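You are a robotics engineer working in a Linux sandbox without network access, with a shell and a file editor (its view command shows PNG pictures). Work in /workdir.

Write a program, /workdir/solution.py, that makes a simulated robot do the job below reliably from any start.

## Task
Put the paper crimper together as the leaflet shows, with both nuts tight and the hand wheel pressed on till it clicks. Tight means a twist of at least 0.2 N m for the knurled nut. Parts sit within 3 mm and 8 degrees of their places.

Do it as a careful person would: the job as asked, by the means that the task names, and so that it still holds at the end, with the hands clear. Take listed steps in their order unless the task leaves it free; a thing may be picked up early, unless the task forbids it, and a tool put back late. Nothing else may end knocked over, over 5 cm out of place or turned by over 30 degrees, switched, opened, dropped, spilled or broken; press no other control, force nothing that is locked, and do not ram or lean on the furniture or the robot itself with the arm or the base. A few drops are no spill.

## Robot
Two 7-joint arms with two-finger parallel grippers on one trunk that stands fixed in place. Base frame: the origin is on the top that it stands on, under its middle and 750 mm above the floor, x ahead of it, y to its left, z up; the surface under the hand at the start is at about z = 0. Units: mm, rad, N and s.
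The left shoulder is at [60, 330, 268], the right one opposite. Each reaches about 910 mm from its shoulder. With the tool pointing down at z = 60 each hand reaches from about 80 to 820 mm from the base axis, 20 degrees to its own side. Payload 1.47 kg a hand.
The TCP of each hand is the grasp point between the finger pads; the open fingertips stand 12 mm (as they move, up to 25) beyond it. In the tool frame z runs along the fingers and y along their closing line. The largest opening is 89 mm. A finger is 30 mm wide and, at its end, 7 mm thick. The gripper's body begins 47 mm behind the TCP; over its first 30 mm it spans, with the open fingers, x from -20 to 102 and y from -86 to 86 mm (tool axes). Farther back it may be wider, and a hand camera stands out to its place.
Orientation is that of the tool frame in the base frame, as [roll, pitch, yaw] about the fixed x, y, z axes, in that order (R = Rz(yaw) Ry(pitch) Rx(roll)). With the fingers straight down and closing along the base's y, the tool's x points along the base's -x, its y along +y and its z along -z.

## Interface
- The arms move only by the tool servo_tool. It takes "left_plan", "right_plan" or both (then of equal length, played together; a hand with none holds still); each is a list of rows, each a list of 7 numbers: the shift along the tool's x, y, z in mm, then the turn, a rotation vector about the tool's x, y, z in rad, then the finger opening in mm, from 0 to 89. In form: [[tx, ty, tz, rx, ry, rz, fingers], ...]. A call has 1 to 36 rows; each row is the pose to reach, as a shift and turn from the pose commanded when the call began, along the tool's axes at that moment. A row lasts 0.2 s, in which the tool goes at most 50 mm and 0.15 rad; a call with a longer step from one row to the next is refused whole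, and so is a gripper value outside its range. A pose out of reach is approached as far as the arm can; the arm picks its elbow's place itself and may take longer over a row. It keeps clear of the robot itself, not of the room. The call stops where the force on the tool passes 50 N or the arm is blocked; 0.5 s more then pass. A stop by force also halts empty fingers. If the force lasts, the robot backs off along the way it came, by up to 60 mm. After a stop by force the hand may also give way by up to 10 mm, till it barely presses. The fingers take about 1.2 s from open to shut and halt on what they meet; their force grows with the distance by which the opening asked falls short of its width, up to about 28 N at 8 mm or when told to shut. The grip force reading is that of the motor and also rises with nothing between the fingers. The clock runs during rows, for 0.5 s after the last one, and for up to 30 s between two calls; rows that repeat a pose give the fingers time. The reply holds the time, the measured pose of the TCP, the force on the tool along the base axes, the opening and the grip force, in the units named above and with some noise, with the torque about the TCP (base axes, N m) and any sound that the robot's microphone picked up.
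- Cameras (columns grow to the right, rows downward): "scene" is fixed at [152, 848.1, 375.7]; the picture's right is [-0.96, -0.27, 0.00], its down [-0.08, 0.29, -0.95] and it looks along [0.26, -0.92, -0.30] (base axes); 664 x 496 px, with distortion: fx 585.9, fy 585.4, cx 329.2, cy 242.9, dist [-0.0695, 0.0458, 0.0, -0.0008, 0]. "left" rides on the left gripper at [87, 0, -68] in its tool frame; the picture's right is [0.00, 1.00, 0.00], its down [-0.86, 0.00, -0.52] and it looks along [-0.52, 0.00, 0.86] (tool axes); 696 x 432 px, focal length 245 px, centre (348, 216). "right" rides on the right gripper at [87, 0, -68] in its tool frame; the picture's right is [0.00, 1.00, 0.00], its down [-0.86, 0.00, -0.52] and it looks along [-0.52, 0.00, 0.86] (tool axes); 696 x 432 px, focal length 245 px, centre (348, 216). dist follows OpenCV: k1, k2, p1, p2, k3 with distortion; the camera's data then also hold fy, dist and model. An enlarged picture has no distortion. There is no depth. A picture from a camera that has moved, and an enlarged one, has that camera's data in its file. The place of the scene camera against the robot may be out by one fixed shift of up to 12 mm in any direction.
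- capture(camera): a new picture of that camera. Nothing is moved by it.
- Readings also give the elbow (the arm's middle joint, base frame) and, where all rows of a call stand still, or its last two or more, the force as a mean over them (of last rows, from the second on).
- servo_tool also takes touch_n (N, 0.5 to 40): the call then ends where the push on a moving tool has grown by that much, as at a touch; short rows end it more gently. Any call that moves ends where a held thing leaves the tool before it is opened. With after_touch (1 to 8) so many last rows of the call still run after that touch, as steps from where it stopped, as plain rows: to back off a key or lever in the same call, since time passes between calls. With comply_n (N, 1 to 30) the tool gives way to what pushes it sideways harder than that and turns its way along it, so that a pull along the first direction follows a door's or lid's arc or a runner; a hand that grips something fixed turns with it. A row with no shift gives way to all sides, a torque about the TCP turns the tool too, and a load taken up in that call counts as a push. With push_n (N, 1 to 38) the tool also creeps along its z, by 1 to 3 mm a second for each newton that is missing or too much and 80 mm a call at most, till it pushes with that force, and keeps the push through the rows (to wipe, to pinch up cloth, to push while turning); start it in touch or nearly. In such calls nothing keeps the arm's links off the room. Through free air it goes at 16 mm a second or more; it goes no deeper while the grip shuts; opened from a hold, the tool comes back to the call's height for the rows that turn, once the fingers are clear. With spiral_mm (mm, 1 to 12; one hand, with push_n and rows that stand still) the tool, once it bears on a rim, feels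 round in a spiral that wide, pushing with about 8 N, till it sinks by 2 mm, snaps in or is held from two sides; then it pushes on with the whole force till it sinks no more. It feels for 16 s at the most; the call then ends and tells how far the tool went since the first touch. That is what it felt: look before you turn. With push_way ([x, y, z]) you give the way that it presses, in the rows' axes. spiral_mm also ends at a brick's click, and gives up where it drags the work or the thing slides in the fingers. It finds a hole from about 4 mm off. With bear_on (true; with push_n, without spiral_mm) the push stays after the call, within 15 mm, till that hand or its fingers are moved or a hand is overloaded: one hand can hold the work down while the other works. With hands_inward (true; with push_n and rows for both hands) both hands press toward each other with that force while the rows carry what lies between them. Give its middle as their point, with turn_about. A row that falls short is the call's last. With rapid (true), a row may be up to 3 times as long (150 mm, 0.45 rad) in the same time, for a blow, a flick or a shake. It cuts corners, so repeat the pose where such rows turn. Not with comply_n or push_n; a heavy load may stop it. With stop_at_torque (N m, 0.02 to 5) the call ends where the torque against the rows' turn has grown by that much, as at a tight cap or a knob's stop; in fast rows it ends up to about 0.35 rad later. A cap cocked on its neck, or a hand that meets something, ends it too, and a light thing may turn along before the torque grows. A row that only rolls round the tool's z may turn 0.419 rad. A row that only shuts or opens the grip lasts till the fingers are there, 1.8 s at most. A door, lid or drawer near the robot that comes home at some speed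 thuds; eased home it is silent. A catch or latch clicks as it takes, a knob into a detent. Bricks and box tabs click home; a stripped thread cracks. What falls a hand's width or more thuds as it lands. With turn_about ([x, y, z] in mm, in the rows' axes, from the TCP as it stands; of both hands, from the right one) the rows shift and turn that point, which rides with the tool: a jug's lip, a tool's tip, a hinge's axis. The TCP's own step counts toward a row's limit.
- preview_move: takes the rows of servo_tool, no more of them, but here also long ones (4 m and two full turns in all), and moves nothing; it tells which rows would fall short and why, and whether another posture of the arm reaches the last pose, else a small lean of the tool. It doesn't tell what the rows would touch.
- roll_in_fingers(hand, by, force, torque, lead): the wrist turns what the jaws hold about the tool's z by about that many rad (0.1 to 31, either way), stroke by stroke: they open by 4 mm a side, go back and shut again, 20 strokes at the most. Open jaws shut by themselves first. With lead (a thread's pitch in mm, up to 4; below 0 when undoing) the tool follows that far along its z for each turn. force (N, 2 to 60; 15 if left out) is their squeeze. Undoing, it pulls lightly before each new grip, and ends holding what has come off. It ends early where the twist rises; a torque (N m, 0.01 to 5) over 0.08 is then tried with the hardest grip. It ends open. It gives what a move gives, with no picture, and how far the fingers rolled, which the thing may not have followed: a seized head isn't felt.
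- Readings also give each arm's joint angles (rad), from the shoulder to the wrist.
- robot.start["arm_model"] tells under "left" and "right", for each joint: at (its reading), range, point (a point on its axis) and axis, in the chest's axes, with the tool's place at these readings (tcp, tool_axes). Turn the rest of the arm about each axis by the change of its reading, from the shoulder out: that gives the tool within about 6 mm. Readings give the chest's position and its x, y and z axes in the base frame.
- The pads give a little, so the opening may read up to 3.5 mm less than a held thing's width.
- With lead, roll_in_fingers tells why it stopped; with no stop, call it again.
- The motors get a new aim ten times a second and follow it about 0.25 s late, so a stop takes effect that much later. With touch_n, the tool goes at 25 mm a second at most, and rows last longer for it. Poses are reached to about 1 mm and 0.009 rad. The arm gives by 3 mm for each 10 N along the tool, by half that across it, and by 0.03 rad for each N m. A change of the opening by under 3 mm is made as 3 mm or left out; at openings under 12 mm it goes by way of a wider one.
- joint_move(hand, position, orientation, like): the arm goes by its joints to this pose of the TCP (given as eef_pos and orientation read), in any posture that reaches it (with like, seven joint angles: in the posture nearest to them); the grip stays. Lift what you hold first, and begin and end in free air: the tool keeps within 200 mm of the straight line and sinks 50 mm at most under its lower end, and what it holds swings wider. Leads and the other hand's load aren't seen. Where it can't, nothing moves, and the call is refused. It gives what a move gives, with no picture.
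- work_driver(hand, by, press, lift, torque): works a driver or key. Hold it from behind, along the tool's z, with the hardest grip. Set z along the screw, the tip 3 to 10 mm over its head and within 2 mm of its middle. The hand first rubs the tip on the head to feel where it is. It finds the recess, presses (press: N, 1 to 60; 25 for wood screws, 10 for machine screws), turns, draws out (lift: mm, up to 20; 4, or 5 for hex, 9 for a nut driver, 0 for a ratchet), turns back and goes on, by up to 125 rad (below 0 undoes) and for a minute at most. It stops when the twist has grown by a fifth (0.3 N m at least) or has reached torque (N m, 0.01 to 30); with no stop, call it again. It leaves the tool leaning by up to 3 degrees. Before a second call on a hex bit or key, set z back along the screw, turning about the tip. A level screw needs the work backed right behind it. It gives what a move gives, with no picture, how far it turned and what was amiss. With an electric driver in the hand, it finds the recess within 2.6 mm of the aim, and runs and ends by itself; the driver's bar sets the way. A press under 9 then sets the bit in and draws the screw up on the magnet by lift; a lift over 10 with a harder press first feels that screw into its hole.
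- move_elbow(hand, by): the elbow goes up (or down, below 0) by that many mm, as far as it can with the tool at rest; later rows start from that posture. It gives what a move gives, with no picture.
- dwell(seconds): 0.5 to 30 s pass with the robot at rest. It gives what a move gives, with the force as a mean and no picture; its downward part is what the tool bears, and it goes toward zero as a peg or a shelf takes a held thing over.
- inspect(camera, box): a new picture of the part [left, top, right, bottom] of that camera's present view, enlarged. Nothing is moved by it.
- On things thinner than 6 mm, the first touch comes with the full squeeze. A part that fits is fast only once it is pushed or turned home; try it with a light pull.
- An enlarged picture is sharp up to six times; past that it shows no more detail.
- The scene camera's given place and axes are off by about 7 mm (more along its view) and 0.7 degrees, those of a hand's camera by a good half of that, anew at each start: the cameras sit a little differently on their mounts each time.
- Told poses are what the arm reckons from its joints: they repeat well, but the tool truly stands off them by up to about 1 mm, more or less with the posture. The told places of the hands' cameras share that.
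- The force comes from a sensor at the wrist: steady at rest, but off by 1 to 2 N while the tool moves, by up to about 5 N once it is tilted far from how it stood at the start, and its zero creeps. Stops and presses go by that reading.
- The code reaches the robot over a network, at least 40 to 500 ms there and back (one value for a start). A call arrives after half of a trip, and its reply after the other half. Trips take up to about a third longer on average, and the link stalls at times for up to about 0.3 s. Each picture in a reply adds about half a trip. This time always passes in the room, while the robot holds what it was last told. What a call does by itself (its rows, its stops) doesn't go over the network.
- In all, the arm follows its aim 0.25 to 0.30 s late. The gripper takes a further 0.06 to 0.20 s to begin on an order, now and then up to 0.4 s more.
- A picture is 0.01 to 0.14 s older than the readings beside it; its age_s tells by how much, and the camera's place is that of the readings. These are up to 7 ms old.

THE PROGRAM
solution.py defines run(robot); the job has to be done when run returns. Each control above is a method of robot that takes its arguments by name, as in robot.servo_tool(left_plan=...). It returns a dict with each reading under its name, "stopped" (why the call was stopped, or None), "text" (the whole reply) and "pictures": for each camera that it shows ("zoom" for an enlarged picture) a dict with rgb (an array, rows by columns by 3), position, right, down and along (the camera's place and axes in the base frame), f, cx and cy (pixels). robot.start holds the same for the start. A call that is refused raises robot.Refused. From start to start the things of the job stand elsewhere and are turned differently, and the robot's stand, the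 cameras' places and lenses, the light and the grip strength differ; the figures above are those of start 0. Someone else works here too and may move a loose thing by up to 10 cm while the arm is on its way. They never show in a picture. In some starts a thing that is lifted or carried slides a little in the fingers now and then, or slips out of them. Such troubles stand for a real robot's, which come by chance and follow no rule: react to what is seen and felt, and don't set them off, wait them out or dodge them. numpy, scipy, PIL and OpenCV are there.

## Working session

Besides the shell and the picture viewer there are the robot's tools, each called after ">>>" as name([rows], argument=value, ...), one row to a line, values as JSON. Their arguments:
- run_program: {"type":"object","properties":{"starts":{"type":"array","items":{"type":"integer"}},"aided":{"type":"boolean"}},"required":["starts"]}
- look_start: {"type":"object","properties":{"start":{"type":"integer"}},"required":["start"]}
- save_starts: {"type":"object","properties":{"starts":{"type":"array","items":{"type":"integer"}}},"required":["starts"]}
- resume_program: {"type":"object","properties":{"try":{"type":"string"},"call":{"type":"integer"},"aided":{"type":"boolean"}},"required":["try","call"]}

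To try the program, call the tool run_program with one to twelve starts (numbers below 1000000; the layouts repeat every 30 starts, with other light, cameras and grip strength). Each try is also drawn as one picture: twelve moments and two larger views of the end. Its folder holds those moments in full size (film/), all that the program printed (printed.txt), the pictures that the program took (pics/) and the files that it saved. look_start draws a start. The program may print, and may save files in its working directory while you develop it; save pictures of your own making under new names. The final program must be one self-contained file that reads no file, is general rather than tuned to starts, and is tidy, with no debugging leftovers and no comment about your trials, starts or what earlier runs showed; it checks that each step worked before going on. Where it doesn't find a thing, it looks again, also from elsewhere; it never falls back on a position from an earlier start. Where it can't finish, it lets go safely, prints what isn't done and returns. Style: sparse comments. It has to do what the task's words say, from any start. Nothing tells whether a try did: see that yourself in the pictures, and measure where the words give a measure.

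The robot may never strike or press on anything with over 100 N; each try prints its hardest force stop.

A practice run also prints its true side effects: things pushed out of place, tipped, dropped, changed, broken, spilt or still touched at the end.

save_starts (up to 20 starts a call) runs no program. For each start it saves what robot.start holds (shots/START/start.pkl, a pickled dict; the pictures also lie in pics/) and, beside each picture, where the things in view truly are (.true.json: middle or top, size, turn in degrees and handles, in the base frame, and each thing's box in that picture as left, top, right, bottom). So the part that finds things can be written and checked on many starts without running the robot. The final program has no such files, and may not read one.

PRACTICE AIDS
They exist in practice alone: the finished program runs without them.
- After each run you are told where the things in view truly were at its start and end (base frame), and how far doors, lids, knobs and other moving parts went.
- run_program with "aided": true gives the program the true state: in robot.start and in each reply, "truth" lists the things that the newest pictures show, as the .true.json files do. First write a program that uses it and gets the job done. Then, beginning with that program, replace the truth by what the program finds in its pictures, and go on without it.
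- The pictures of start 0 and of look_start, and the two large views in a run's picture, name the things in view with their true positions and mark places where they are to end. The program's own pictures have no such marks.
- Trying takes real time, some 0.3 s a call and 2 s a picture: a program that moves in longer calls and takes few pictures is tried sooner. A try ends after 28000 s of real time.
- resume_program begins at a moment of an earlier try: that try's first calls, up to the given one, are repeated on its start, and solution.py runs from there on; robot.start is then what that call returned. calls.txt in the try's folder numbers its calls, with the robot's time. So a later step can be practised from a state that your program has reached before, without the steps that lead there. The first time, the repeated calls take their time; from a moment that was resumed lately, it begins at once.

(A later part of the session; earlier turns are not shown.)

```bash
cd /workdir && cat src/f_plan.py; grep -n "open(\|truth\|pickle\|imwrite\|start [0-9]" solution.py
```

```text
# ---------------------------------------------------------------- choosing grasps

Grasp = namedtuple("Grasp", "R origins costs width rough")
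Goal = namedtuple("Goal", "T cost drop seat")
Plan = namedtuple("Plan", "cost arm tool width gap rough goal")

GAPS = np.array([13.0, 7.0])
BODY = skin(BODY_BOXES, 11)
LEAST_UPRIGHT = 0.47
TALL = 130


@cache
def finger_points(width, gap):
    return np.vstack([skin(finger_boxes(width + gap), 5), skin(finger_boxes(width)[:2], 5)])


def rough_pinches(kind, T):
    """Pinches across whatever edges stand out. The part may swivel in them, so they only serve to shift it."""
    for across in ring(24)[:12] @ T[:3, :3]:
        reach = kind.shape.p @ across
        points = kind.shape.p[(reach > reach.max() - 1.5) | (reach < reach.min() + 1.5)]
        middle = (reach.max() + reach.min()) / 2
        if np.ptp(reach) < 60:
            yield across, round(np.ptp(reach)) + 1.5, points + np.outer(middle - points @ across, across)


def grasps(kind, T, rough=False):
    """Each turn of the tool that can take the part, with the places for it, in the part's axes."""
    up, faces = T[2, :3], skin(kind.shape.boxes, 4)
    for across, width, points in rough_pinches(kind, T) if rough else kind.pinches:
        if abs(across @ up) > 0.55:
            continue
        tip, middle = fingertip(width), points.mean(0)
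        shoulders = faces[np.abs((faces - middle) @ across) > width / 2 + 1] - middle
        offsets = np.array([[x, 0, tip - depth] for x in (-12, -9, -4.5, 0, 4.5, 9, 12) for depth in range(-7, 15, 2)])
        for side, lean in itertools.product(ENDS, np.radians(np.arange(-60, 61, 7.5))):
            along = rot(across * lean) @ unit(across * (across @ up) - up)
            R = np.c_[np.cross(side * across, along), side * across, along]
            x, _, z = np.moveaxis((points - middle) @ R + offsets[:, None], 2, 0)
            covered = (np.abs(x) < 14) & (z < tip - 1.5)
            count = covered.sum(1) + 1e-9
            spread = sum((v * v * covered).sum(1) / count - ((v * covered).sum(1) / count) ** 2 for v in (x, z))
            x, y, z = np.moveaxis(shoulders @ R + offsets[:, None], 2, 0)
            struck = ((np.abs(x) < 17.5) & (np.abs(y) < width / 2 + 20) & (z < tip + 2)).any(1)
            rear = ((kind.shape.corners - middle) @ along).min() + offsets[:, 2]
            good = (count > (0.6 if rough else 0.25) * len(points)) & (spread > 2.3 ** 2) & ~struck & (rear > -42)
            costs = (0.8 * (1 - count / len(points)) + 5 / np.sqrt(spread + 1) - 0.5
                     + 0.003 * offsets[:, 0] ** 2 + 0.01 * np.abs(tip - 9 - offsets[:, 2]))
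            if good.any() and along @ up < -LEAST_UPRIGHT:
                yield Grasp(R, middle - offsets[good] @ R.T, costs[good], width, rough)


def touches(kind, T):
    """Each turn of the tool whose shut fingers can bear on the part's top, as grasps of no width."""
    corners = apply(T, kind.shape.corners)
    top = corners[corners[:, 2] > corners[:, 2].max() - 1.5].mean(0)
    for yaw, lean in itertools.product(rz(np.arange(16) * FULL / 16), np.radians(np.arange(-45, 46, 15))):
        R = yaw @ DOWN @ rot(Y * lean)
        origins = top + [0 * X, *ring(6) * 5] - R @ [-14.5 * np.sign(lean), 0, fingertip(0)]
        yield Grasp(T[:3, :3].T @ R, apply(inv(T), origins), np.r_[0, [0.5] * 6], 0, True)


class Room:
    """Judges poses of the hand against what stands on the table.
    hull: heights that err on the large side, so that their very rim may be touched at a cost. known: exact heights.
    Tall things may have thin tips and topple easily: they get a wider berth."""

    def __init__(self, hull, known, berth):
        self.heights = np.maximum(cv2.morphologyEx(hull, cv2.MORPH_OPEN, disc(2)), known)
        self.firm = np.maximum(cv2.erode(hull, disc(4)), known)
        tall = cv2.dilate(cv2.morphologyEx((hull > TALL).astype(np.float32), cv2.MORPH_OPEN, disc(8)), disc(berth))
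        self.wider = {r: cv2.dilate(np.maximum(self.firm, tall * (TALL + 80)), disc(r)) for r in (8, 20, 50)}
        self.near = cv2.dilate(self.heights, disc(4))
        self.judged = {}

    def dips(self, R, origins, points, *maps):
        """For each map and origin, how far the points reach below the heights."""
        points = points @ R.T
        rough = points + origins.mean(0)
        points = points[self.wider[50][cells(rough)] > rough[:, 2] - 30] + origins[:, None]
        where = cells(points)
        return [(heights[where] - points[..., 2]).max(1, initial=-30) for heights in maps]

    def strain(self, arm, T):
        posture = arm.posture(T)
        if posture.strain > MOST_STRAIN:
            return np.inf
        links = np.vstack([np.linspace(T[:3, 3] - 247 * T[:3, 2], posture.wrist, 3),
                           np.linspace(posture.wrist, posture.elbow, 8)])
        high = arm.posture(arm.raised(T)).strain
        if (self.wider[50][cells(links)] > links[:, 2] - 55).any() or high > MOST_STRAIN + 0.5:
            return np.inf
        to_other_arm = np.linalg.norm(links[:, :2] - arm.shoulder[:2] * [1, -1] - [50, 0], axis=1).min()
        across = max(0, -T[1, 3] * arm.outward[1] - 110) / 50 + max(0, 180 - to_other_arm) / 5
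        level_sight = 1.5 * max(0, -T[2, 0] - 0.3)
        return max(posture.strain, high - 0.3) + across + level_sight + 4 * arm.spurns(T)

    def costs(self, arm, grasp, T, gap, drop=0.0):
        """What it costs to have the part at T with each place of the grasp, and how far above T it must stay."""
        R, origins = T[:3, :3] @ grasp.R, apply(T, grasp.origins)
        key = (arm.side, (R.round(3) + 0).tobytes(), (origins.round(1) + 0).tobytes(), grasp.width, gap, drop)
        if key not in self.judged:
            self.judged[key] = np.full(len(origins), np.inf), np.zeros(len(origins))
            cost = self.strain(arm, pose(origins[grasp.costs.argmin()], R))
            if cost < np.inf:
                fingers = finger_points(grasp.width, gap)
                tips, *close = self.dips(R, origins, fingers, self.firm, self.heights, self.near)
                body, body_close = self.dips(R, origins, BODY, self.wider[8], self.wider[20])
                lift = np.maximum(np.maximum(tips + 1.5, body + 4), 0)
                cost += (0.2 * np.clip(close[0] + 1.5 - lift, 0, 8) + 0.12 * np.clip(close[1] + 4 - lift, 0, 6)
                         + 0.04 * np.clip(body_close + 10 - lift, 0, 10) + lift / (drop + 3)
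                         + 0.5 * np.arccos(np.clip(-R[2, 2], -1, 1)) + abs(R[2, 1]))
                if origins[0, 0] < 280:
                    cost += arm.crowding(R, origins, grasp.width + gap)
                self.judged[key] = np.where(lift > drop, np.inf, cost), lift
        return self.judged[key]

    def search(self, arms, kind, T, goals, holds=grasps):
        """The cheapest way to take the part at T to one of the goals, or None."""
        turns = np.array([goal.T[2, :3] for goal in goals]).reshape(-1, 3)
        prices = np.array([goal.cost for goal in goals])
        leads = []
        for grasp, arm in itertools.product(holds(kind, T), arms):
            _, slant, upright = (turns @ grasp.R).T
            fitting = np.flatnonzero((upright < -LEAST_UPRIGHT) & (np.abs(slant) < 0.55))
            if len(fitting):
                picks = grasp.costs + [self.costs(arm, grasp, T, gap)[0] + 0.04 * (GAPS[0] - gap) for gap in GAPS]
                bounds = picks.min() + prices + 0.5 * np.arccos(np.clip(-upright, -1, 1)) + np.abs(slant)
                leads += [(bounds[i], arm, grasp, picks, goals[i]) for i in fitting if bounds[i] < np.inf]
        best = None
        for bound, arm, grasp, picks, goal in sorted(leads, key=lambda lead: lead[0])[:5000]:
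            if best and bound > best.cost:
                break
            total = picks + self.costs(arm, grasp, goal.T, GAPS[1], goal.drop)[0] + goal.cost
            g, i = np.unravel_index(total.argmin(), total.shape)
            if total[g, i] < (best.cost if best else np.inf):
                tool = pose(grasp.origins[i], grasp.R)
                best = Plan(total[g, i], arm, tool, grasp.width, GAPS[g], grasp.rough, goal)
        return best

    def best_goal(self, arm, goals):
        """The easiest goal for the part as the arm holds it, and how far above it the part must be let go."""
        tool = inv(arm.held)
        grasp, options = Grasp(tool[:3, :3], tool[None, :3, 3], np.zeros(1), arm.width, False), []
        for goal in goals:
            if (goal.T @ tool)[2, 2] < -LEAST_UPRIGHT / 2:
                cost, lift = self.costs(arm, grasp, goal.T, GAPS[1], 1.2 * goal.drop + 3)
                options.append((cost[0] + goal.cost + 0.3 * apart(arm.T, goal.T @ tool)[1], goal, lift[0]))
        cost, goal, lift = min(options, key=lambda option: option[0], default=(np.inf, None, 0))
        if cost == np.inf:
            arm.spurned.append(arm.T)
            raise Failed(f"the {arm.kind.name} can't be placed as it is held")
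        return goal, lift

    def ways_out(self, kind, T):
        """Goals to which a part can slide from where it lies, and where it has more room."""
        corners, goals = apply(T, kind.shape.corners), []
        free = ndimage.distance_transform_edt((self.firm < corners[:, 2].min() + 3) & (TO_COLUMN > 85)) * CELL
        cramped = (np.maximum(70 - free, 0) + np.maximum(200 - PLACES[..., 0], 0)) / 20
        for way in [*ring(16) * 25, *ring(16) * 50]:
            swept = corners + np.linspace(0 * X, way, 10)[:, None]
            gain = cramped[cells(T[:3, 3])] - cramped[cells(T[:3, 3] + way)]
            if gain > 0.3 and (self.firm[cells(swept)] < swept[..., 2] + 3).all():
                goals.append(Goal(shifted(T, way), 7 - gain, 0.0, None))
        return goals

    def clearings(self, ground, near):
        """Up to three free, flat places within easy reach, each with its cost."""
        flat = (self.heights <= ground) & (cv2.morphologyEx(ground, cv2.MORPH_GRADIENT, disc(2)) == 0)
        space = ndimage.distance_transform_edt(flat) * CELL
        free = ndimage.distance_transform_edt(self.heights <= ground) * CELL
        cost = (np.maximum(90 - free, 0) + 0.1 * np.linalg.norm(PLACES - near, axis=2)
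                + 0.3 * np.abs(PLACES[..., 0] - 320) + 0.3 * np.maximum(np.abs(PLACES[..., 1]) - 300, 0))
        cost[(space < 30) | (PLACES[..., 0] < 220) | (PLACES[..., 0] > 450)] = np.inf
        places = []
        while len(places) < 3 and cost.min() < np.inf:
            i = np.unravel_index(cost.argmin(), GRID)
            places.append((np.r_[PLACES[i], ground[i]], cost[i] / 60))
            cost[np.linalg.norm(PLACES - PLACES[i], axis=2) < 70] = np.inf
        return places


def resting_goals(kind, ups, places):
    """The ways to set a part down at the places with one of these directions of its own upward."""
    turns = {}
    for up, yaw in itertools.product(ups, rz(np.arange(24) * FULL / 24)):
        R = yaw @ align(up, Z)
        turns[(R.round(2) + 0).tobytes()] = R
    return [Goal(kind.standing(R, place), cost, 6.0, None) for R in turns.values() for place, cost in places]
```

>>> run_program(starts=[139,142,143,144,146,147,149,151,152,157,160,161], aided=false)

```text
start 139: the program ran to its end; ended at 1092 s after 617 calls; force stops 0; side effects: none; picture: runs/046_start139/film.png
truly, at the start (base frame, mm): crimper frame middle [248.0, 7.0, 70.0], turned -169.0 degrees; bearing block middle [218.0, -140.0, 22.0], turned 164.0 degrees; pressure block middle [385.0, -326.0, 10.0], turned 135.0 degrees; bearing block middle [389.0, -436.0, 13.0], turned 85.0 degrees; pressure block middle [272.0, -318.0, 22.0], turned 21.0 degrees; drive roller middle [210.0, 302.0, 23.0], turned -171.0 degrees; top roller middle [298.0, 327.0, 23.0], turned -171.0 degrees; bridge plate middle [219.0, -207.0, 23.0], turned -175.0 degrees; knurled nut middle [305.0, -402.0, 19.0], turned -146.0 degrees; knurled nut middle [226.0,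 -411.0, 19.0], turned -114.0 degrees; hand wheel middle [379.0, 303.0, 14.0], turned -130.0 degrees; glue nozzle middle [480.0, -345.0, 169.0], turned to 120.0 degrees (shut 0.0, open 120.0); glue bottle collar middle [480.0, -345.0, 150.0], turned -128.0 degrees; glue bottle middle [480.0, -345.0, 78.0], turned -128.0 degrees; wide three-petal cone middle [432.0, 96.0, 18.0], its own corners [[397.0, 130.0, 16.0], [405.0, 57.0, 9.0], [423.0, 57.0, 30.0], [458.0, 102.0, 3.0]], 49% lying open; narrow three-petal cone middle [429.0, 14.0, 27.0], its own corners [[403.0, 43.0, 2.0], [417.0, -24.0, 2.0], [454.0, -14.0, 2.0], [460.0, 41.0, 1.0]], 67% lying open
truly, at the end (base frame, mm): crimper frame middle [247.0, 7.0, 70.0], turned -169.0 degrees; bearing block middle [197.0, -3.0, 27.0], turned -169.0 degrees; bearing block middle [295.0, 17.0, 27.0], turned 11.0 degrees; pressure block middle [296.0, 17.0, 97.0], turned 11.0 degrees; drive roller middle [256.0, 9.0, 48.0], turned 101.0 degrees; top roller middle [246.0, 7.0, 76.0], turned 101.0 degrees; bridge plate middle [248.0, 8.0, 125.0], turned -169.0 degrees; knurled nut middle [201.0, -19.0, 130.0], turned -160.0 degrees; knurled nut middle [293.0, 34.0, 130.0], turned -157.0 degrees; hand wheel middle [322.0, 23.0, 48.0], turned 101.0 degrees; rose bouquet middle [427.0, -811.0, 145.0], turned -90.0 degrees; bird house ornament middle [509.0, -607.0, 138.0], turned -144.0 degrees; sixty second key middle [207.0, -589.0, 99.0], slid to -0.0 (shut 0.0, open 2.0); thirty second key middle [207.0, -559.0, 99.0], slid to -0.0 (shut 0.0, open 2.0); small banana bunch middle [637.0, -790.0, 231.0], turned 6.0 degrees; faceted vase middle [428.0, -812.0, 86.0], turned -90.0 degrees
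truly, parts that move: glue nozzle turns from 0 (shut) to 120 (open) degrees: 120 at the start, 120 to 120 on the way, 120 at the end; sixty second key slides from 0 (shut) to 2 (open) mm: -0 at the start, -0 to -0 on the way, -0 at the end; thirty second key slides from 0 (shut) to 2 (open) mm: -0 at the start, -0 to -0 on the way, -0 at the end
The crimper is together.

start 142: the program ran to its end; ended at 1315 s after 576 calls; force stops 0; side effects: none; picture: runs/046_start142/film.png
truly, at the start (base frame, mm): crimper frame middle [308.0, 4.0, 70.0], turned -85.0 degrees; bearing block middle [391.0, -413.0, 10.0], turned -143.0 degrees; pressure block middle [312.0, -327.0, 22.0], turned 50.0 degrees; bearing block middle [363.0, -193.0, 22.0], turned -66.0 degrees; pressure block middle [317.0, -417.0, 22.0], turned -144.0 degrees; drive roller middle [193.0, 317.0, 23.0], turned 176.0 degrees; top roller middle [283.0, 322.0, 23.0], turned 176.0 degrees; bridge plate middle [253.0, -129.0, 22.0], turned 14.0 degrees; knurled nut middle [359.0, -333.0, 19.0], turned -84.0 degrees; knurled nut middle [192.0, -347.0, 19.0], turned -137.0 degrees; hand wheel middle [274.0, 185.0, 22.0], turned -176.0 degrees; glue nozzle middle [480.0, -345.0, 169.0], turned to 120.0 degrees (shut 0.0, open 120.0); glue bottle collar middle [480.0, -345.0, 150.0], turned -128.0 degrees; narrow three-petal cone middle [429.0, 14.0, 27.0], its own corners [[403.0, 43.0, 2.0], [417.0, -24.0, 2.0], [454.0, -14.0, 2.0], [460.0, 41.0, 1.0]], 67% lying open; wide two-petal cone middle [496.0, -36.0, 11.0], its own corners [[466.0, -28.0, 23.0], [486.0, -63.0, 1.0], [497.0, -70.0, 15.0], [514.0, -21.0, 4.0]], 47% lying open; wide three-petal cone middle [432.0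, 96.0, 18.0], its own corners [[397.0, 130.0, 16.0], [405.0, 57.0, 9.0], [423.0, 57.0, 30.0], [458.0, 102.0, 3.0]], 49% lying open
truly, at the end (base frame, mm): crimper frame middle [308.0, 4.0, 70.0], turned -85.0 degrees; bearing block middle [303.0, 54.0, 27.0], turned -86.0 degrees; pressure block middle [304.0, 54.0, 97.0], turned -85.0 degrees; drive roller middle [308.0, 14.0, 48.0], turned -175.0 degrees; top roller middle [308.0, 3.0, 76.0], turned -175.0 degrees; bridge plate middle [308.0, 4.0, 125.0], turned 96.0 degrees; knurled nut middle [286.0, 52.0, 130.0], turned -104.0 degrees; knurled nut middle [330.0, -44.0, 130.0], turned -156.0 degrees; hand wheel middle [301.0, 81.0, 48.0], turned 5.0 degrees; rose bouquet middle [427.0, -811.0, 145.0], turned -90.0 degrees; bird house ornament middle [509.0, -607.0, 138.0], turned -144.0 degrees; sixty second key middle [207.0, -589.0, 99.0], slid to -0.0 (shut 0.0, open 2.0); thirty second key middle [207.0, -559.0, 99.0], slid to -0.0 (shut 0.0, open 2.0); small banana bunch middle [637.0, -790.0, 231.0], turned 6.0 degrees; faceted vase middle [428.0, -812.0, 86.0], turned -90.0 degrees; oval sign middle [500.0, -595.0, 91.0], turned -144.0 degrees
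truly, parts that move: glue nozzle turns from 0 (shut) to 120 (open) degrees: 120 at the start, 120 to 120 on the way, 120 at the end; sixty second key slides from 0 (shut) to 2 (open) mm: -0 at the start, -0 to -0 on the way, -0 at the end; thirty second key slides from 0 (shut) to 2 (open) mm: -0 at the start, -0 to -0 on the way, -0 at the end
The crimper is together.

start 143: the program ran to its end; ended at 1214 s after 597 calls; force stops 0; side effects: none; picture: runs/046_start143/film.png
truly, at the start (base frame, mm): crimper frame middle [218.0, 4.0, 70.0], turned -18.0 degrees; bearing block middle [353.0, -285.0, 22.0], turned -82.0 degrees; pressure block middle [396.0, -331.0, 13.0], turned -88.0 degrees; bearing block middle [337.0, -147.0, 22.0], turned 8.0 degrees; pressure block middle [302.0, -289.0, 22.0], turned -119.0 degrees; drive roller middle [216.0, 291.0, 23.0], turned 175.0 degrees; top roller middle [307.0, 294.0, 23.0], turned 175.0 degrees; bridge plate middle [206.0, -280.0, 23.0], turned 78.0 degrees; knurled nut middle [297.0, -393.0, 19.0], turned 89.0 degrees; knurled nut middle [360.0, -404.0, 19.0], turned -45.0 degrees; hand wheel middle [193.0, 174.0, 22.0], turned 73.0 degrees; glue nozzle middle [480.0, -345.0, 169.0], turned to 120.0 degrees (shut 0.0, open 120.0); glue bottle collar middle [480.0, -345.0, 150.0], turned -128.0 degrees; glue bottle middle [480.0, -345.0, 78.0], turned -128.0 degrees; bird house ornament middle [509.0, -607.0, 138.0], turned -144.0 degrees; oval sign middle [500.0, -595.0, 91.0], turned -144.0 degrees
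truly, at the end (base frame, mm): crimper frame middle [218.0, 4.0, 70.0], turned -17.0 degrees; bearing block middle [170.0, 19.0, 27.0], turned -17.0 degrees; pressure block middle [170.0, 20.0, 97.0], turned -17.0 degrees; bearing block middle [266.0, -11.0, 27.0], turned -18.0 degrees; pressure block middle [266.0, -10.0, 97.0], turned 162.0 degrees; drive roller middle [227.0, 1.0, 48.0], turned 73.0 degrees; top roller middle [217.0, 5.0, 76.0], turned -107.0 degrees; bridge plate middle [218.0, 4.0, 125.0], turned -17.0 degrees; knurled nut middle [271.0, 6.0, 130.0], turned 74.0 degrees; knurled nut middle [165.0, 3.0, 130.0], turned -56.0 degrees; hand wheel middle [291.0, -19.0, 48.0], turned -107.0 degrees; rose bouquet middle [427.0, -811.0, 145.0], turned -90.0 degrees; bird house ornament middle [509.0, -607.0, 138.0], turned -144.0 degrees; sixty second key middle [207.0, -589.0, 99.0], slid to -0.0 (shut 0.0, open 2.0); thirty second key middle [207.0, -559.0, 99.0], slid to -0.0 (shut 0.0, open 2.0); small banana bunch middle [637.0, -790.0, 231.0], turned 6.0 degrees
truly, parts that move: glue nozzle turns from 0 (shut) to 120 (open) degrees: 120 at the start, 120 to 120 on the way, 120 at the end; sixty second key slides from 0 (shut) to 2 (open) mm: -0 at the start, -0 to -0 on the way, -0 at the end; thirty second key slides from 0 (shut) to 2 (open) mm: -0 at the start, -0 to -0 on the way, -0 at the end
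pressure block: the fingers did not close on it
The crimper is together.

start 144: the program ran to its end; ended at 996 s after 554 calls; force stops 0; side effects: none; picture: runs/046_start144/film.png
truly, at the start (base frame, mm): crimper frame middle [263.0, -43.0, 70.0], turned -177.0 degrees; bearing block middle [355.0, -181.0, 22.0], turned 38.0 degrees; pressure block middle [186.0, -161.0, 22.0], turned -80.0 degrees; bearing block middle [249.0, -413.0, 22.0], turned 16.0 degrees; pressure block middle [376.0, -289.0, 13.0], turned 160.0 degrees; drive roller middle [202.0, 300.0, 23.0], turned -177.0 degrees; top roller middle [292.0, 316.0, 23.0], turned -177.0 degrees; bridge plate middle [235.0, -274.0, 23.0], turned 179.0 degrees; knurled nut middle [181.0, -330.0, 19.0], turned 75.0 degrees; knurled nut middle [338.0, -388.0, 19.0], turned 99.0 degrees; hand wheel middle [372.0, 217.0, 14.0], turned 99.0 degrees; glue nozzle middle [480.0, -345.0, 169.0], turned to 120.0 degrees (shut 0.0, open 120.0); glue bottle collar middle [480.0, -345.0, 150.0], turned -128.0 degrees; glue bottle middle [480.0, -345.0, 78.0], turned -128.0 degrees; wide three-petal cone middle [432.0, 96.0, 18.0], its own corners [[397.0, 130.0, 16.0], [405.0, 57.0, 9.0], [423.0, 57.0, 30.0], [458.0, 102.0, 3.0]], 49% lying open; narrow three-petal cone middle [429.0, 14.0, 27.0], its own corners [[403.0, 43.0, 2.0], [417.0, -24.0, 2.0], [454.0, -14.0, 2.0], [460.0, 41.0, 1.0]], 67% lying open
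truly, at the end (base frame, mm): crimper frame middle [263.0, -44.0, 70.0], turned -177.0 degrees; bearing block middle [312.0, -41.0, 27.0], turned 2.0 degrees; pressure block middle [313.0, -41.0, 97.0], turned 3.0 degrees; bearing block middle [212.0, -46.0, 27.0], turned 3.0 degrees; pressure block middle [213.0, -46.0, 97.0], turned -177.0 degrees; drive roller middle [272.0, -44.0, 48.0], turned 93.0 degrees; top roller middle [262.0, -44.0, 76.0], turned 93.0 degrees; bridge plate middle [262.0, -44.0, 125.0], turned -177.0 degrees; knurled nut middle [214.0, -63.0, 130.0], turned 55.0 degrees; knurled nut middle [312.0, -24.0, 130.0], turned 71.0 degrees; hand wheel middle [340.0, -40.0, 48.0], turned 92.0 degrees; rose bouquet middle [427.0, -811.0, 145.0], turned -90.0 degrees; bird house ornament middle [509.0, -607.0, 138.0], turned -144.0 degrees; sixty second key middle [207.0, -589.0, 99.0], slid to -0.0 (shut 0.0, open 2.0); thirty second key middle [207.0, -559.0, 99.0], slid to -0.0 (shut 0.0, open 2.0); small banana bunch middle [637.0, -790.0, 231.0], turned 6.0 degrees
truly, parts that move: glue nozzle turns from 0 (shut) to 120 (open) degrees: 120 at the start, 120 to 120 on the way, 120 at the end; sixty second key slides from 0 (shut) to 2 (open) mm: -0 at the start, -0 to -0 on the way, -0 at the end; thirty second key slides from 0 (shut) to 2 (open) mm: -0 at the start, -0 to -0 on the way, -0 at the end
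The crimper is together.

start 146: the program ran to its end; ended at 1119 s after 656 calls; force stops 0; side effects: none; picture: runs/046_start146/film.png
truly, at the start (base frame, mm): crimper frame middle [233.0, -2.0, 70.0], turned -79.0 degrees; bearing block middle [281.0, -237.0, 22.0], turned 32.0 degrees; pressure block middle [356.0, -266.0, 22.0], turned 137.0 degrees; bearing block middle [307.0, -405.0, 22.0], turned 11.0 degrees; pressure block middle [186.0, -312.0, 22.0], turned -40.0 degrees; drive roller middle [214.0, 298.0, 23.0], turned -177.0 degrees; top roller middle [304.0, 314.0, 23.0], turned -177.0 degrees; bridge plate middle [219.0, -138.0, 23.0], turned 176.0 degrees; knurled nut middle [251.0, -289.0, 19.0], turned 127.0 degrees; knurled nut middle [311.0, -347.0, 19.0], turned 23.0 degrees; hand wheel middle [361.0, 195.0, 22.0], turned -42.0 degrees; glue nozzle middle [480.0, -345.0, 169.0], turned to 120.0 degrees (shut 0.0, open 120.0); glue bottle collar middle [480.0, -345.0, 150.0], turned -128.0 degrees; wide three-petal cone middle [432.0, 96.0, 18.0], its own corners [[397.0, 130.0, 16.0], [405.0, 57.0, 9.0], [423.0, 57.0, 30.0], [458.0, 102.0, 3.0]], 49% lying open; narrow three-petal cone middle [429.0, 14.0, 27.0], its own corners [[403.0, 43.0, 2.0], [417.0, -24.0, 2.0], [454.0, -14.0, 2.0], [460.0, 41.0, 1.0]], 67% lying open; flattened three-petal cone middle [509.0, 186.0, 12.0], its own corners [[501.0, 207.0, 1.0], [474.0, 158.0, 0.0], [560.0, 142.0, 5.0], [505.0, 208.0, 3.0]], 62% lying open
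truly, at the end (base frame, mm): crimper frame middle [233.0, -2.0, 70.0], turned -79.0 degrees; bearing block middle [223.0, 47.0, 27.0], turned 101.0 degrees; pressure block middle [223.0, 47.0, 97.0], turned 101.0 degrees; bearing block middle [243.0, -52.0, 27.0], turned -79.0 degrees; drive roller middle [231.0, 7.0, 48.0], turned -169.0 degrees; top roller middle [234.0, -3.0, 76.0], turned -169.0 degrees; bridge plate middle [233.0, -2.0, 125.0], turned 101.0 degrees; knurled nut middle [206.0, 44.0, 130.0], turned 95.0 degrees; knurled nut middle [259.0, -48.0, 130.0], turned -11.0 degrees; hand wheel middle [219.0, 74.0, 48.0], turned -169.0 degrees; rose bouquet middle [427.0, -811.0, 145.0], turned -90.0 degrees; bird house ornament middle [509.0, -607.0, 138.0], turned -144.0 degrees; sixty second key middle [207.0, -589.0, 99.0], slid to -0.0 (shut 0.0, open 2.0); thirty second key middle [207.0, -559.0, 99.0], slid to -0.0 (shut 0.0, open 2.0); small banana bunch middle [637.0, -790.0, 231.0], turned 6.0 degrees; faceted vase middle [428.0, -812.0, 86.0], turned -90.0 degrees
truly, parts that move: glue nozzle turns from 0 (shut) to 120 (open) degrees: 120 at the start, 120 to 120 on the way, 120 at the end; sixty second key slides from 0 (shut) to 2 (open) mm: -0 at the start, -0 to -0 on the way, -0 at the end; thirty second key slides from 0 (shut) to 2 (open) mm: -0 at the start, -0 to -0 on the way, -0 at the end
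pressure block: it slipped out of the fingers
pressure block: it is not seen on its seat
The crimper is together.

start 147: the program ran to its end; ended at 1261 s after 723 calls; force stops 0; side effects: none; picture: runs/046_start147/film.png
truly, at the start (base frame, mm): crimper frame middle [210.0, -33.0, 70.0], turned 179.0 degrees; bearing block middle [377.0, -135.0, 22.0], turned -9.0 degrees; pressure block middle [403.0, -427.0, 10.0], turned -15.0 degrees; bearing block middle [320.0, -408.0, 22.0], turned -90.0 degrees; pressure block middle [368.0, -261.0, 22.0], turned 140.0 degrees; drive roller middle [205.0, 277.0, 23.0], turned -174.0 degrees; top roller middle [294.0, 298.0, 23.0], turned -174.0 degrees; bridge plate middle [258.0, -331.0, 23.0], turned 92.0 degrees; knurled nut middle [305.0, -201.0, 19.0], turned -1.0 degrees; knurled nut middle [193.0, -359.0, 19.0], turned -23.0 degrees; hand wheel middle [244.0, 131.0, 22.0], turned 64.0 degrees; glue nozzle middle [480.0, -345.0, 169.0], turned to 120.0 degrees (shut 0.0, open 120.0); glue bottle collar middle [480.0, -345.0, 150.0], turned -128.0 degrees; narrow three-petal cone middle [429.0, 14.0, 27.0], its own corners [[403.0, 43.0, 2.0], [417.0, -24.0, 2.0], [454.0, -14.0, 2.0], [460.0, 41.0, 1.0]], 67% lying open; wide three-petal cone middle [432.0, 96.0, 18.0], its own corners [[397.0, 130.0, 16.0], [405.0, 57.0, 9.0], [423.0, 57.0, 30.0], [458.0, 102.0, 3.0]], 49% lying open; glue bottle middle [480.0, -345.0, 78.0], turned -128.0 degrees
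truly, at the end (base frame, mm): crimper frame middle [210.0, -33.0, 70.0], turned 179.0 degrees; bearing block middle [159.0, -33.0, 27.0], turned -1.0 degrees; bearing block middle [259.0, -33.0, 27.0], turned 1.0 degrees; pressure block middle [259.0, -33.0, 97.0], turned 179.0 degrees; drive roller middle [219.0, -33.0, 48.0], turned 89.0 degrees; top roller middle [209.0, -33.0, 76.0], turned 89.0 degrees; bridge plate middle [210.0, -33.0, 125.0], turned 179.0 degrees; knurled nut middle [260.0, -16.0, 130.0], turned -23.0 degrees; knurled nut middle [159.0, -50.0, 130.0], turned -20.0 degrees; hand wheel middle [287.0, -34.0, 48.0], turned 87.0 degrees; rose bouquet middle [427.0, -811.0, 145.0], turned -90.0 degrees; bird house ornament middle [509.0, -607.0, 138.0], turned -144.0 degrees; sixty second key middle [207.0, -589.0, 99.0], slid to -0.0 (shut 0.0, open 2.0); thirty second key middle [207.0, -559.0, 99.0], slid to -0.0 (shut 0.0, open 2.0); small banana bunch middle [637.0, -790.0, 231.0], turned 6.0 degrees; faceted vase middle [428.0, -812.0, 86.0], turned -90.0 degrees
truly, parts that move: glue nozzle turns from 0 (shut) to 120 (open) degrees: 120 at the start, 120 to 120 on the way, 120 at the end; sixty second key slides from 0 (shut) to 2 (open) mm: -0 at the start, -0 to -0 on the way, -0 at the end; thirty second key slides from 0 (shut) to 2 (open) mm: -0 at the start, -0 to -0 on the way, -0 at the end
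nut: it slipped out of the fingers
nut: it is not on its stud
The crimper is together.

start 149: the program ran to its end; ended at 983 s after 534 calls; force stops 0; side effects: none; picture: runs/046_start149/film.png
truly, at the start (base frame, mm): crimper frame middle [300.0, 2.0, 70.0], turned 69.0 degrees; bearing block middle [358.0, -370.0, 22.0], turned 128.0 degrees; pressure block middle [306.0, -287.0, 22.0], turned -93.0 degrees; bearing block middle [325.0, -129.0, 22.0], turned 165.0 degrees; pressure block middle [217.0, -373.0, 22.0], turned -11.0 degrees; drive roller middle [211.0, 315.0, 23.0], turned 177.0 degrees; top roller middle [301.0, 321.0, 23.0], turned 177.0 degrees; bridge plate middle [190.0, -208.0, 23.0], turned 74.0 degrees; knurled nut middle [370.0, -160.0, 10.0], turned -175.0 degrees; knurled nut middle [264.0, -390.0, 19.0], turned -74.0 degrees; hand wheel middle [233.0, 125.0, 14.0], turned -104.0 degrees; glue nozzle middle [480.0, -345.0, 169.0], turned to 120.0 degrees (shut 0.0, open 120.0); glue bottle collar middle [480.0, -345.0, 150.0], turned -128.0 degrees; glue bottle middle [480.0, -345.0, 78.0], turned -128.0 degrees; bird house ornament middle [509.0, -607.0, 138.0], turned -144.0 degrees; orange middle [646.0, -526.0, 106.0], turned -41.0 degrees
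truly, at the end (base frame, mm): crimper frame middle [300.0, 2.0, 70.0], turned 69.0 degrees; bearing block middle [318.0, 50.0, 27.0], turned 69.0 degrees; pressure block middle [318.0, 49.0, 97.0], turned -111.0 degrees; drive roller middle [303.0, 11.0, 48.0], turned 159.0 degrees; top roller middle [300.0, 1.0, 76.0], turned 159.0 degrees; bridge plate middle [299.0, 2.0, 125.0], turned 69.0 degrees; knurled nut middle [301.0, 55.0, 130.0], turned 169.0 degrees; knurled nut middle [298.0, -51.0, 130.0], turned -97.0 degrees; hand wheel middle [328.0, 74.0, 48.0], turned -19.0 degrees; rose bouquet middle [427.0, -811.0, 145.0], turned -90.0 degrees; bird house ornament middle [509.0, -607.0, 138.0], turned -144.0 degrees; sixty second key middle [207.0, -589.0, 99.0], slid to -0.0 (shut 0.0, open 2.0); thirty second key middle [207.0, -559.0, 99.0], slid to -0.0 (shut 0.0, open 2.0); small banana bunch middle [637.0, -790.0, 231.0], turned 6.0 degrees; faceted vase middle [428.0, -812.0, 86.0], turned -90.0 degrees; oval sign middle [500.0, -595.0, 91.0], turned -144.0 degrees
truly, parts that move: glue nozzle turns from 0 (shut) to 120 (open) degrees: 120 at the start, 120 to 120 on the way, 120 at the end; sixty second key slides from 0 (shut) to 2 (open) mm: -0 at the start, -0 to -0 on the way, -0 at the end; thirty second key slides from 0 (shut) to 2 (open) mm: -0 at the start, -0 to -0 on the way, -0 at the end
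The crimper is together.

start 151: the program ran to its end; ended at 1326 s after 629 calls; force stops 0; side effects: none; picture: runs/046_start151/film.png
truly, at the start (base frame, mm): crimper frame middle [228.0, -21.0, 70.0], turned 40.0 degrees; bearing block middle [273.0, -346.0, 22.0], turned 7.0 degrees; pressure block middle [347.0, -305.0, 22.0], turned 86.0 degrees; bearing block middle [388.0, -380.0, 10.0], turned -19.0 degrees; pressure block middle [343.0, -170.0, 22.0], turned -140.0 degrees; drive roller middle [201.0, 311.0, 23.0], turned 175.0 degrees; top roller middle [291.0, 315.0, 23.0], turned 175.0 degrees; bridge plate middle [192.0, -234.0, 23.0], turned 40.0 degrees; knurled nut middle [218.0, -399.0, 19.0], turned -154.0 degrees; knurled nut middle [354.0, -426.0, 19.0], turned -178.0 degrees; hand wheel middle [298.0, 147.0, 22.0], turned 47.0 degrees; glue nozzle middle [480.0, -345.0, 169.0], turned to 120.0 degrees (shut 0.0, open 120.0); glue bottle collar middle [480.0, -345.0, 150.0], turned -128.0 degrees; glue bottle middle [480.0, -345.0, 78.0], turned -128.0 degrees; wide three-petal cone middle [432.0, 96.0, 18.0], its own corners [[397.0, 130.0, 16.0], [405.0, 57.0, 9.0], [423.0, 57.0, 30.0], [458.0, 102.0, 3.0]], 49% lying open; narrow three-petal cone middle [429.0, 14.0, 27.0], its own corners [[403.0, 43.0, 2.0], [417.0, -24.0, 2.0], [454.0, -14.0, 2.0], [460.0, 41.0, 1.0]], 67% lying open
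truly, at the end (base frame, mm): crimper frame middle [225.0, -20.0, 70.0], turned 38.0 degrees; bearing block middle [265.0, 11.0, 27.0], turned 38.0 degrees; pressure block middle [185.0, -51.0, 97.0], turned 38.0 degrees; bearing block middle [186.0, -51.0, 27.0], turned -142.0 degrees; pressure block middle [264.0, 10.0, 97.0], turned -142.0 degrees; drive roller middle [218.0, -26.0, 48.0], turned -52.0 degrees; top roller middle [224.0, -21.0, 76.0], turned 128.0 degrees; bridge plate middle [224.0, -20.0, 125.0], turned 38.0 degrees; knurled nut middle [196.0, -64.0, 130.0], turned 175.0 degrees; knurled nut middle [254.0, 24.0, 130.0], turned 152.0 degrees; hand wheel middle [164.0, -67.0, 48.0], turned 128.0 degrees; rose bouquet middle [427.0, -811.0, 145.0], turned -90.0 degrees; bird house ornament middle [509.0, -607.0, 138.0], turned -144.0 degrees; sixty second key middle [207.0, -589.0, 99.0], slid to -0.0 (shut 0.0, open 2.0); thirty second key middle [207.0, -559.0, 99.0], slid to -0.0 (shut 0.0, open 2.0); small banana bunch middle [637.0, -790.0, 231.0], turned 6.0 degrees
truly, parts that move: glue nozzle turns from 0 (shut) to 120 (open) degrees: 120 at the start, 120 to 120 on the way, 120 at the end; sixty second key slides from 0 (shut) to 2 (open) mm: -0 at the start, -0 to -0 on the way, -0 at the end; thirty second key slides from 0 (shut) to 2 (open) mm: -0 at the start, -0 to -0 on the way, -0 at the end
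pressure block: it is no longer where it was
The crimper is together.

start 152: the program ran to its end; ended at 1275 s after 628 calls; force stops 0; side effects: none; picture: runs/046_start152/film.png
truly, at the start (base frame, mm): crimper frame middle [225.0, -3.0, 70.0], turned 98.0 degrees; bearing block middle [335.0, -212.0, 22.0], turned 141.0 degrees; pressure block middle [292.0, -144.0, 22.0], turned -64.0 degrees; bearing block middle [358.0, -419.0, 22.0], turned 160.0 degrees; pressure block middle [285.0, -375.0, 22.0], turned -149.0 degrees; drive roller middle [184.0, 304.0, 23.0], turned 179.0 degrees; top roller middle [274.0, 313.0, 23.0], turned 179.0 degrees; bridge plate middle [189.0, -227.0, 23.0], turned 160.0 degrees; knurled nut middle [186.0, -371.0, 19.0], turned -8.0 degrees; knurled nut middle [189.0, -420.0, 19.0], turned 166.0 degrees; hand wheel middle [293.0, 190.0, 22.0], turned -19.0 degrees; glue nozzle middle [480.0, -345.0, 169.0], turned to 120.0 degrees (shut 0.0, open 120.0); glue bottle collar middle [480.0, -345.0, 150.0], turned -128.0 degrees; glue bottle middle [480.0, -345.0, 78.0], turned -128.0 degrees; wide three-petal cone middle [432.0, 96.0, 18.0], its own corners [[397.0, 130.0, 16.0], [405.0, 57.0, 9.0], [423.0, 57.0, 30.0], [458.0, 102.0, 3.0]], 49% lying open; narrow three-petal cone middle [429.0, 14.0, 27.0], its own corners [[403.0, 43.0, 2.0], [417.0, -24.0, 2.0], [454.0, -14.0, 2.0], [460.0, 41.0, 1.0]], 67% lying open
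truly, at the end (base frame, mm): crimper frame middle [225.0, -3.0, 70.0], turned 98.0 degrees; bearing block middle [218.0, 48.0, 27.0], turned 98.0 degrees; pressure block middle [218.0, 47.0, 97.0], turned -82.0 degrees; bearing block middle [232.0, -52.0, 27.0], turned 98.0 degrees; pressure block middle [232.0, -52.0, 97.0], turned -82.0 degrees; drive roller middle [226.0, -12.0, 48.0], turned 8.0 degrees; top roller middle [224.0, -2.0, 76.0], turned -172.0 degrees; bridge plate middle [224.0, -3.0, 125.0], turned 98.0 degrees; knurled nut middle [249.0, -50.0, 130.0], turned -44.0 degrees; knurled nut middle [201.0, 44.0, 130.0], turned 147.0 degrees; hand wheel middle [236.0, -79.0, 48.0], turned 8.0 degrees; rose bouquet middle [427.0, -811.0, 145.0], turned -90.0 degrees; bird house ornament middle [509.0, -607.0, 138.0], turned -144.0 degrees; sixty second key middle [207.0, -589.0, 99.0], slid to -0.0 (shut 0.0, open 2.0); thirty second key middle [207.0, -559.0, 99.0], slid to -0.0 (shut 0.0, open 2.0); small banana bunch middle [637.0, -790.0, 231.0], turned 6.0 degrees
truly, parts that move: glue nozzle turns from 0 (shut) to 120 (open) degrees: 120 at the start, 120 to 120 on the way, 120 at the end; sixty second key slides from 0 (shut) to 2 (open) mm: -0 at the start, -0 to -0 on the way, -0 at the end; thirty second key slides from 0 (shut) to 2 (open) mm: -0 at the start, -0 to -0 on the way, -0 at the end
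nut: the fingers did not close on it
The crimper is together.

start 157: the program ran to its end; ended at 1334 s after 682 calls; force stops 0; side effects: none; picture: runs/046_start157/film.png
truly, at the start (base frame, mm): crimper frame middle [295.0, 4.0, 70.0], turned -107.0 degrees; bearing block middle [195.0, -324.0, 22.0], turned 63.0 degrees; pressure block middle [295.0, -233.0, 22.0], turned 90.0 degrees; bearing block middle [249.0, -320.0, 22.0], turned -81.0 degrees; pressure block middle [321.0, -114.0, 10.0], turned -144.0 degrees; drive roller middle [211.0, 300.0, 23.0], turned -180.0 degrees; top roller middle [301.0, 311.0, 23.0], turned -180.0 degrees; bridge plate middle [188.0, -124.0, 20.0], turned 180.0 degrees; knurled nut middle [304.0, -392.0, 19.0], turned 113.0 degrees; knurled nut middle [387.0, -398.0, 13.0], turned -90.0 degrees; hand wheel middle [183.0, 179.0, 22.0], turned -97.0 degrees; glue nozzle middle [480.0, -345.0, 169.0], turned to 120.0 degrees (shut 0.0, open 120.0); glue bottle collar middle [480.0, -345.0, 150.0], turned -128.0 degrees; glue bottle middle [480.0, -345.0, 78.0], turned -128.0 degrees; wide three-petal cone middle [432.0, 96.0, 18.0], its own corners [[397.0, 130.0, 16.0], [405.0, 57.0, 9.0], [423.0, 57.0, 30.0], [458.0, 102.0, 3.0]], 49% lying open; flattened three-petal cone middle [509.0, 186.0, 12.0], its own corners [[501.0, 207.0, 1.0], [474.0, 158.0, 0.0], [560.0, 142.0, 5.0], [505.0, 208.0, 3.0]], 62% lying open
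truly, at the end (base frame, mm): crimper frame middle [295.0, 4.0, 70.0], turned -107.0 degrees; bearing block middle [279.0, -44.0, 27.0], turned 73.0 degrees; pressure block middle [310.0, 52.0, 97.0], turned 72.0 degrees; bearing block middle [310.0, 53.0, 27.0], turned -108.0 degrees; pressure block middle [280.0, -43.0, 97.0], turned -108.0 degrees; drive roller middle [291.0, -4.0, 48.0], turned -18.0 degrees; top roller middle [295.0, 6.0, 76.0], turned 162.0 degrees; bridge plate middle [294.0, 4.0, 125.0], turned -107.0 degrees; knurled nut middle [293.0, 57.0, 130.0], turned 97.0 degrees; knurled nut middle [296.0, -48.0, 130.0], turned -26.0 degrees; hand wheel middle [271.0, -69.0, 48.0], turned -18.0 degrees; rose bouquet middle [427.0, -811.0, 145.0], turned -90.0 degrees; bird house ornament middle [509.0, -607.0, 138.0], turned -144.0 degrees; sixty second key middle [207.0, -589.0, 99.0], slid to -0.0 (shut 0.0, open 2.0); thirty second key middle [207.0, -559.0, 99.0], slid to -0.0 (shut 0.0, open 2.0); small banana bunch middle [637.0, -790.0, 231.0], turned 6.0 degrees
truly, parts that move: glue nozzle turns from 0 (shut) to 120 (open) degrees: 120 at the start, 120 to 120 on the way, 120 at the end; sixty second key slides from 0 (shut) to 2 (open) mm: -0 at the start, -0 to -0 on the way, -0 at the end; thirty second key slides from 0 (shut) to 2 (open) mm: -0 at the start, -0 to -0 on the way, -0 at the end
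bearing block: it is no longer where it was
bridge plate: it slipped out of the fingers
The crimper is together.

start 160: the program ran to its end; ended at 1060 s after 600 calls; force stops 0; side effects: none; picture: runs/046_start160/film.png
truly, at the start (base frame, mm): crimper frame middle [260.0, -27.0, 70.0], turned -96.0 degrees; bearing block middle [380.0, -309.0, 13.0], turned 72.0 degrees; pressure block middle [377.0, -206.0, 17.0], turned -77.0 degrees; bearing block middle [297.0, -226.0, 22.0], turned -93.0 degrees; pressure block middle [358.0, -333.0, 22.0], turned -128.0 degrees; drive roller middle [184.0, 315.0, 23.0], turned 179.0 degrees; top roller middle [274.0, 325.0, 23.0], turned 179.0 degrees; bridge plate middle [182.0, -207.0, 23.0], turned 143.0 degrees; knurled nut middle [308.0, -171.0, 19.0], turned -145.0 degrees; knurled nut middle [315.0, -276.0, 19.0], turned 75.0 degrees; hand wheel middle [295.0, 140.0, 22.0], turned -40.0 degrees; glue nozzle middle [480.0, -345.0, 169.0], turned to 120.0 degrees (shut 0.0, open 120.0); glue bottle collar middle [480.0, -345.0, 150.0], turned -128.0 degrees; glue bottle middle [480.0, -345.0, 78.0], turned -128.0 degrees; wide three-petal cone middle [432.0, 96.0, 18.0], its own corners [[397.0, 130.0, 16.0], [405.0, 57.0, 9.0], [423.0, 57.0, 30.0], [458.0, 102.0, 3.0]], 49% lying open; narrow three-petal cone middle [429.0, 14.0, 27.0], its own corners [[403.0, 43.0, 2.0], [417.0, -24.0, 2.0], [454.0, -14.0, 2.0], [460.0, 41.0, 1.0]], 67% lying open
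truly, at the end (base frame, mm): crimper frame middle [260.0, -27.0, 70.0], turned -96.0 degrees; bearing block middle [255.0, -77.0, 27.0], turned 84.0 degrees; pressure block middle [265.0, 23.0, 97.0], turned -96.0 degrees; bearing block middle [265.0, 23.0, 27.0], turned -96.0 degrees; drive roller middle [261.0, -17.0, 48.0], turned 174.0 degrees; top roller middle [259.0, -28.0, 76.0], turned 174.0 degrees; bridge plate middle [260.0, -27.0, 125.0], turned 84.0 degrees; knurled nut middle [247.0, 25.0, 130.0], turned -170.0 degrees; knurled nut middle [272.0, -78.0, 130.0], turned 46.0 degrees; hand wheel middle [268.0, 50.0, 48.0], turned 174.0 degrees; rose bouquet middle [427.0, -811.0, 145.0], turned -90.0 degrees; bird house ornament middle [509.0, -607.0, 138.0], turned -144.0 degrees; sixty second key middle [207.0, -589.0, 99.0], slid to -0.0 (shut 0.0, open 2.0); thirty second key middle [207.0, -559.0, 99.0], slid to -0.0 (shut 0.0, open 2.0); small banana bunch middle [637.0, -790.0, 231.0], turned 6.0 degrees; faceted vase middle [428.0, -812.0, 86.0], turned -90.0 degrees
truly, parts that move: glue nozzle turns from 0 (shut) to 120 (open) degrees: 120 at the start, 120 to 120 on the way, 120 at the end; sixty second key slides from 0 (shut) to 2 (open) mm: -0 at the start, -0 to -0 on the way, -0 at the end; thirty second key slides from 0 (shut) to 2 (open) mm: -0 at the start, -0 to -0 on the way, -0 at the end
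The crimper is together.

start 161: the program ran to its end; ended at 2123 s after 969 calls; force stops 0; side effects: none; picture: runs/046_start161/film.png
truly, at the start (base frame, mm): crimper frame middle [299.0, -5.0, 70.0], turned -121.0 degrees; bearing block middle [200.0, -331.0, 22.0], turned -152.0 degrees; pressure block middle [377.0, -268.0, 18.0], turned -122.0 degrees; bearing block middle [388.0, -382.0, 10.0], turned -139.0 degrees; pressure block middle [362.0, -330.0, 22.0], turned 66.0 degrees; drive roller middle [199.0, 304.0, 23.0], turned -177.0 degrees; top roller middle [288.0, 320.0, 23.0], turned -177.0 degrees; bridge plate middle [209.0, -209.0, 23.0], turned 150.0 degrees; knurled nut middle [244.0, -341.0, 19.0], turned -97.0 degrees; knurled nut middle [308.0, -298.0, 19.0], turned -167.0 degrees; hand wheel middle [226.0, 135.0, 22.0], turned 104.0 degrees; glue nozzle middle [480.0, -345.0, 169.0], turned to 120.0 degrees (shut 0.0, open 120.0); glue bottle collar middle [480.0, -345.0, 150.0], turned -128.0 degrees; glue bottle middle [480.0, -345.0, 78.0], turned -128.0 degrees; narrow three-petal cone middle [429.0, 14.0, 27.0], its own corners [[403.0, 43.0, 2.0], [417.0, -24.0, 2.0], [454.0, -14.0, 2.0], [460.0, 41.0, 1.0]], 67% lying open; wide three-petal cone middle [432.0, 96.0, 18.0], its own corners [[397.0, 130.0, 16.0], [405.0, 57.0, 9.0], [423.0, 57.0, 30.0], [458.0, 102.0, 3.0]], 49% lying open
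truly, at the end (base frame, mm): crimper frame middle [295.0, 4.0, 70.0], turned -127.0 degrees; bearing block middle [325.0, 44.0, 27.0], turned -127.0 degrees; pressure block middle [325.0, 44.0, 97.0], turned -127.0 degrees; bearing block middle [266.0, -36.0, 27.0], turned -127.0 degrees; pressure block middle [265.0, -37.0, 97.0], turned 53.0 degrees; drive roller middle [289.0, -4.0, 48.0], turned 143.0 degrees; top roller middle [295.0, 3.0, 76.0], turned -37.0 degrees; bridge plate middle [296.0, 4.0, 125.0], turned -127.0 degrees; knurled nut middle [279.0, -47.0, 130.0], turned -112.0 degrees; knurled nut middle [311.0, 54.0, 130.0], turned 165.0 degrees; hand wheel middle [249.0, -58.0, 48.0], turned 143.0 degrees; rose bouquet middle [427.0, -811.0, 145.0], turned -90.0 degrees; bird house ornament middle [509.0, -607.0, 138.0], turned -144.0 degrees; sixty second key middle [207.0, -589.0, 99.0], slid to -0.0 (shut 0.0, open 2.0); thirty second key middle [207.0, -559.0, 99.0], slid to -0.0 (shut 0.0, open 2.0); faceted vase middle [428.0, -812.0, 86.0], turned -90.0 degrees
truly, parts that move: glue nozzle turns from 0 (shut) to 120 (open) degrees: 120 at the start, 120 to 120 on the way, 120 at the end; sixty second key slides from 0 (shut) to 2 (open) mm: -0 at the start, -0 to -0 on the way, -0 at the end; thirty second key slides from 0 (shut) to 2 (open) mm: -0 at the start, -0 to -0 on the way, -0 at the end
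bearing block: it slipped out of the fingers
bearing block: it is not seen on its seat
bearing block: it slipped out of the fingers
bearing block: it is no longer where it was
hand wheel: the left hand fell short
hand wheel: the left arm finds no way there
The crimper is together.
```

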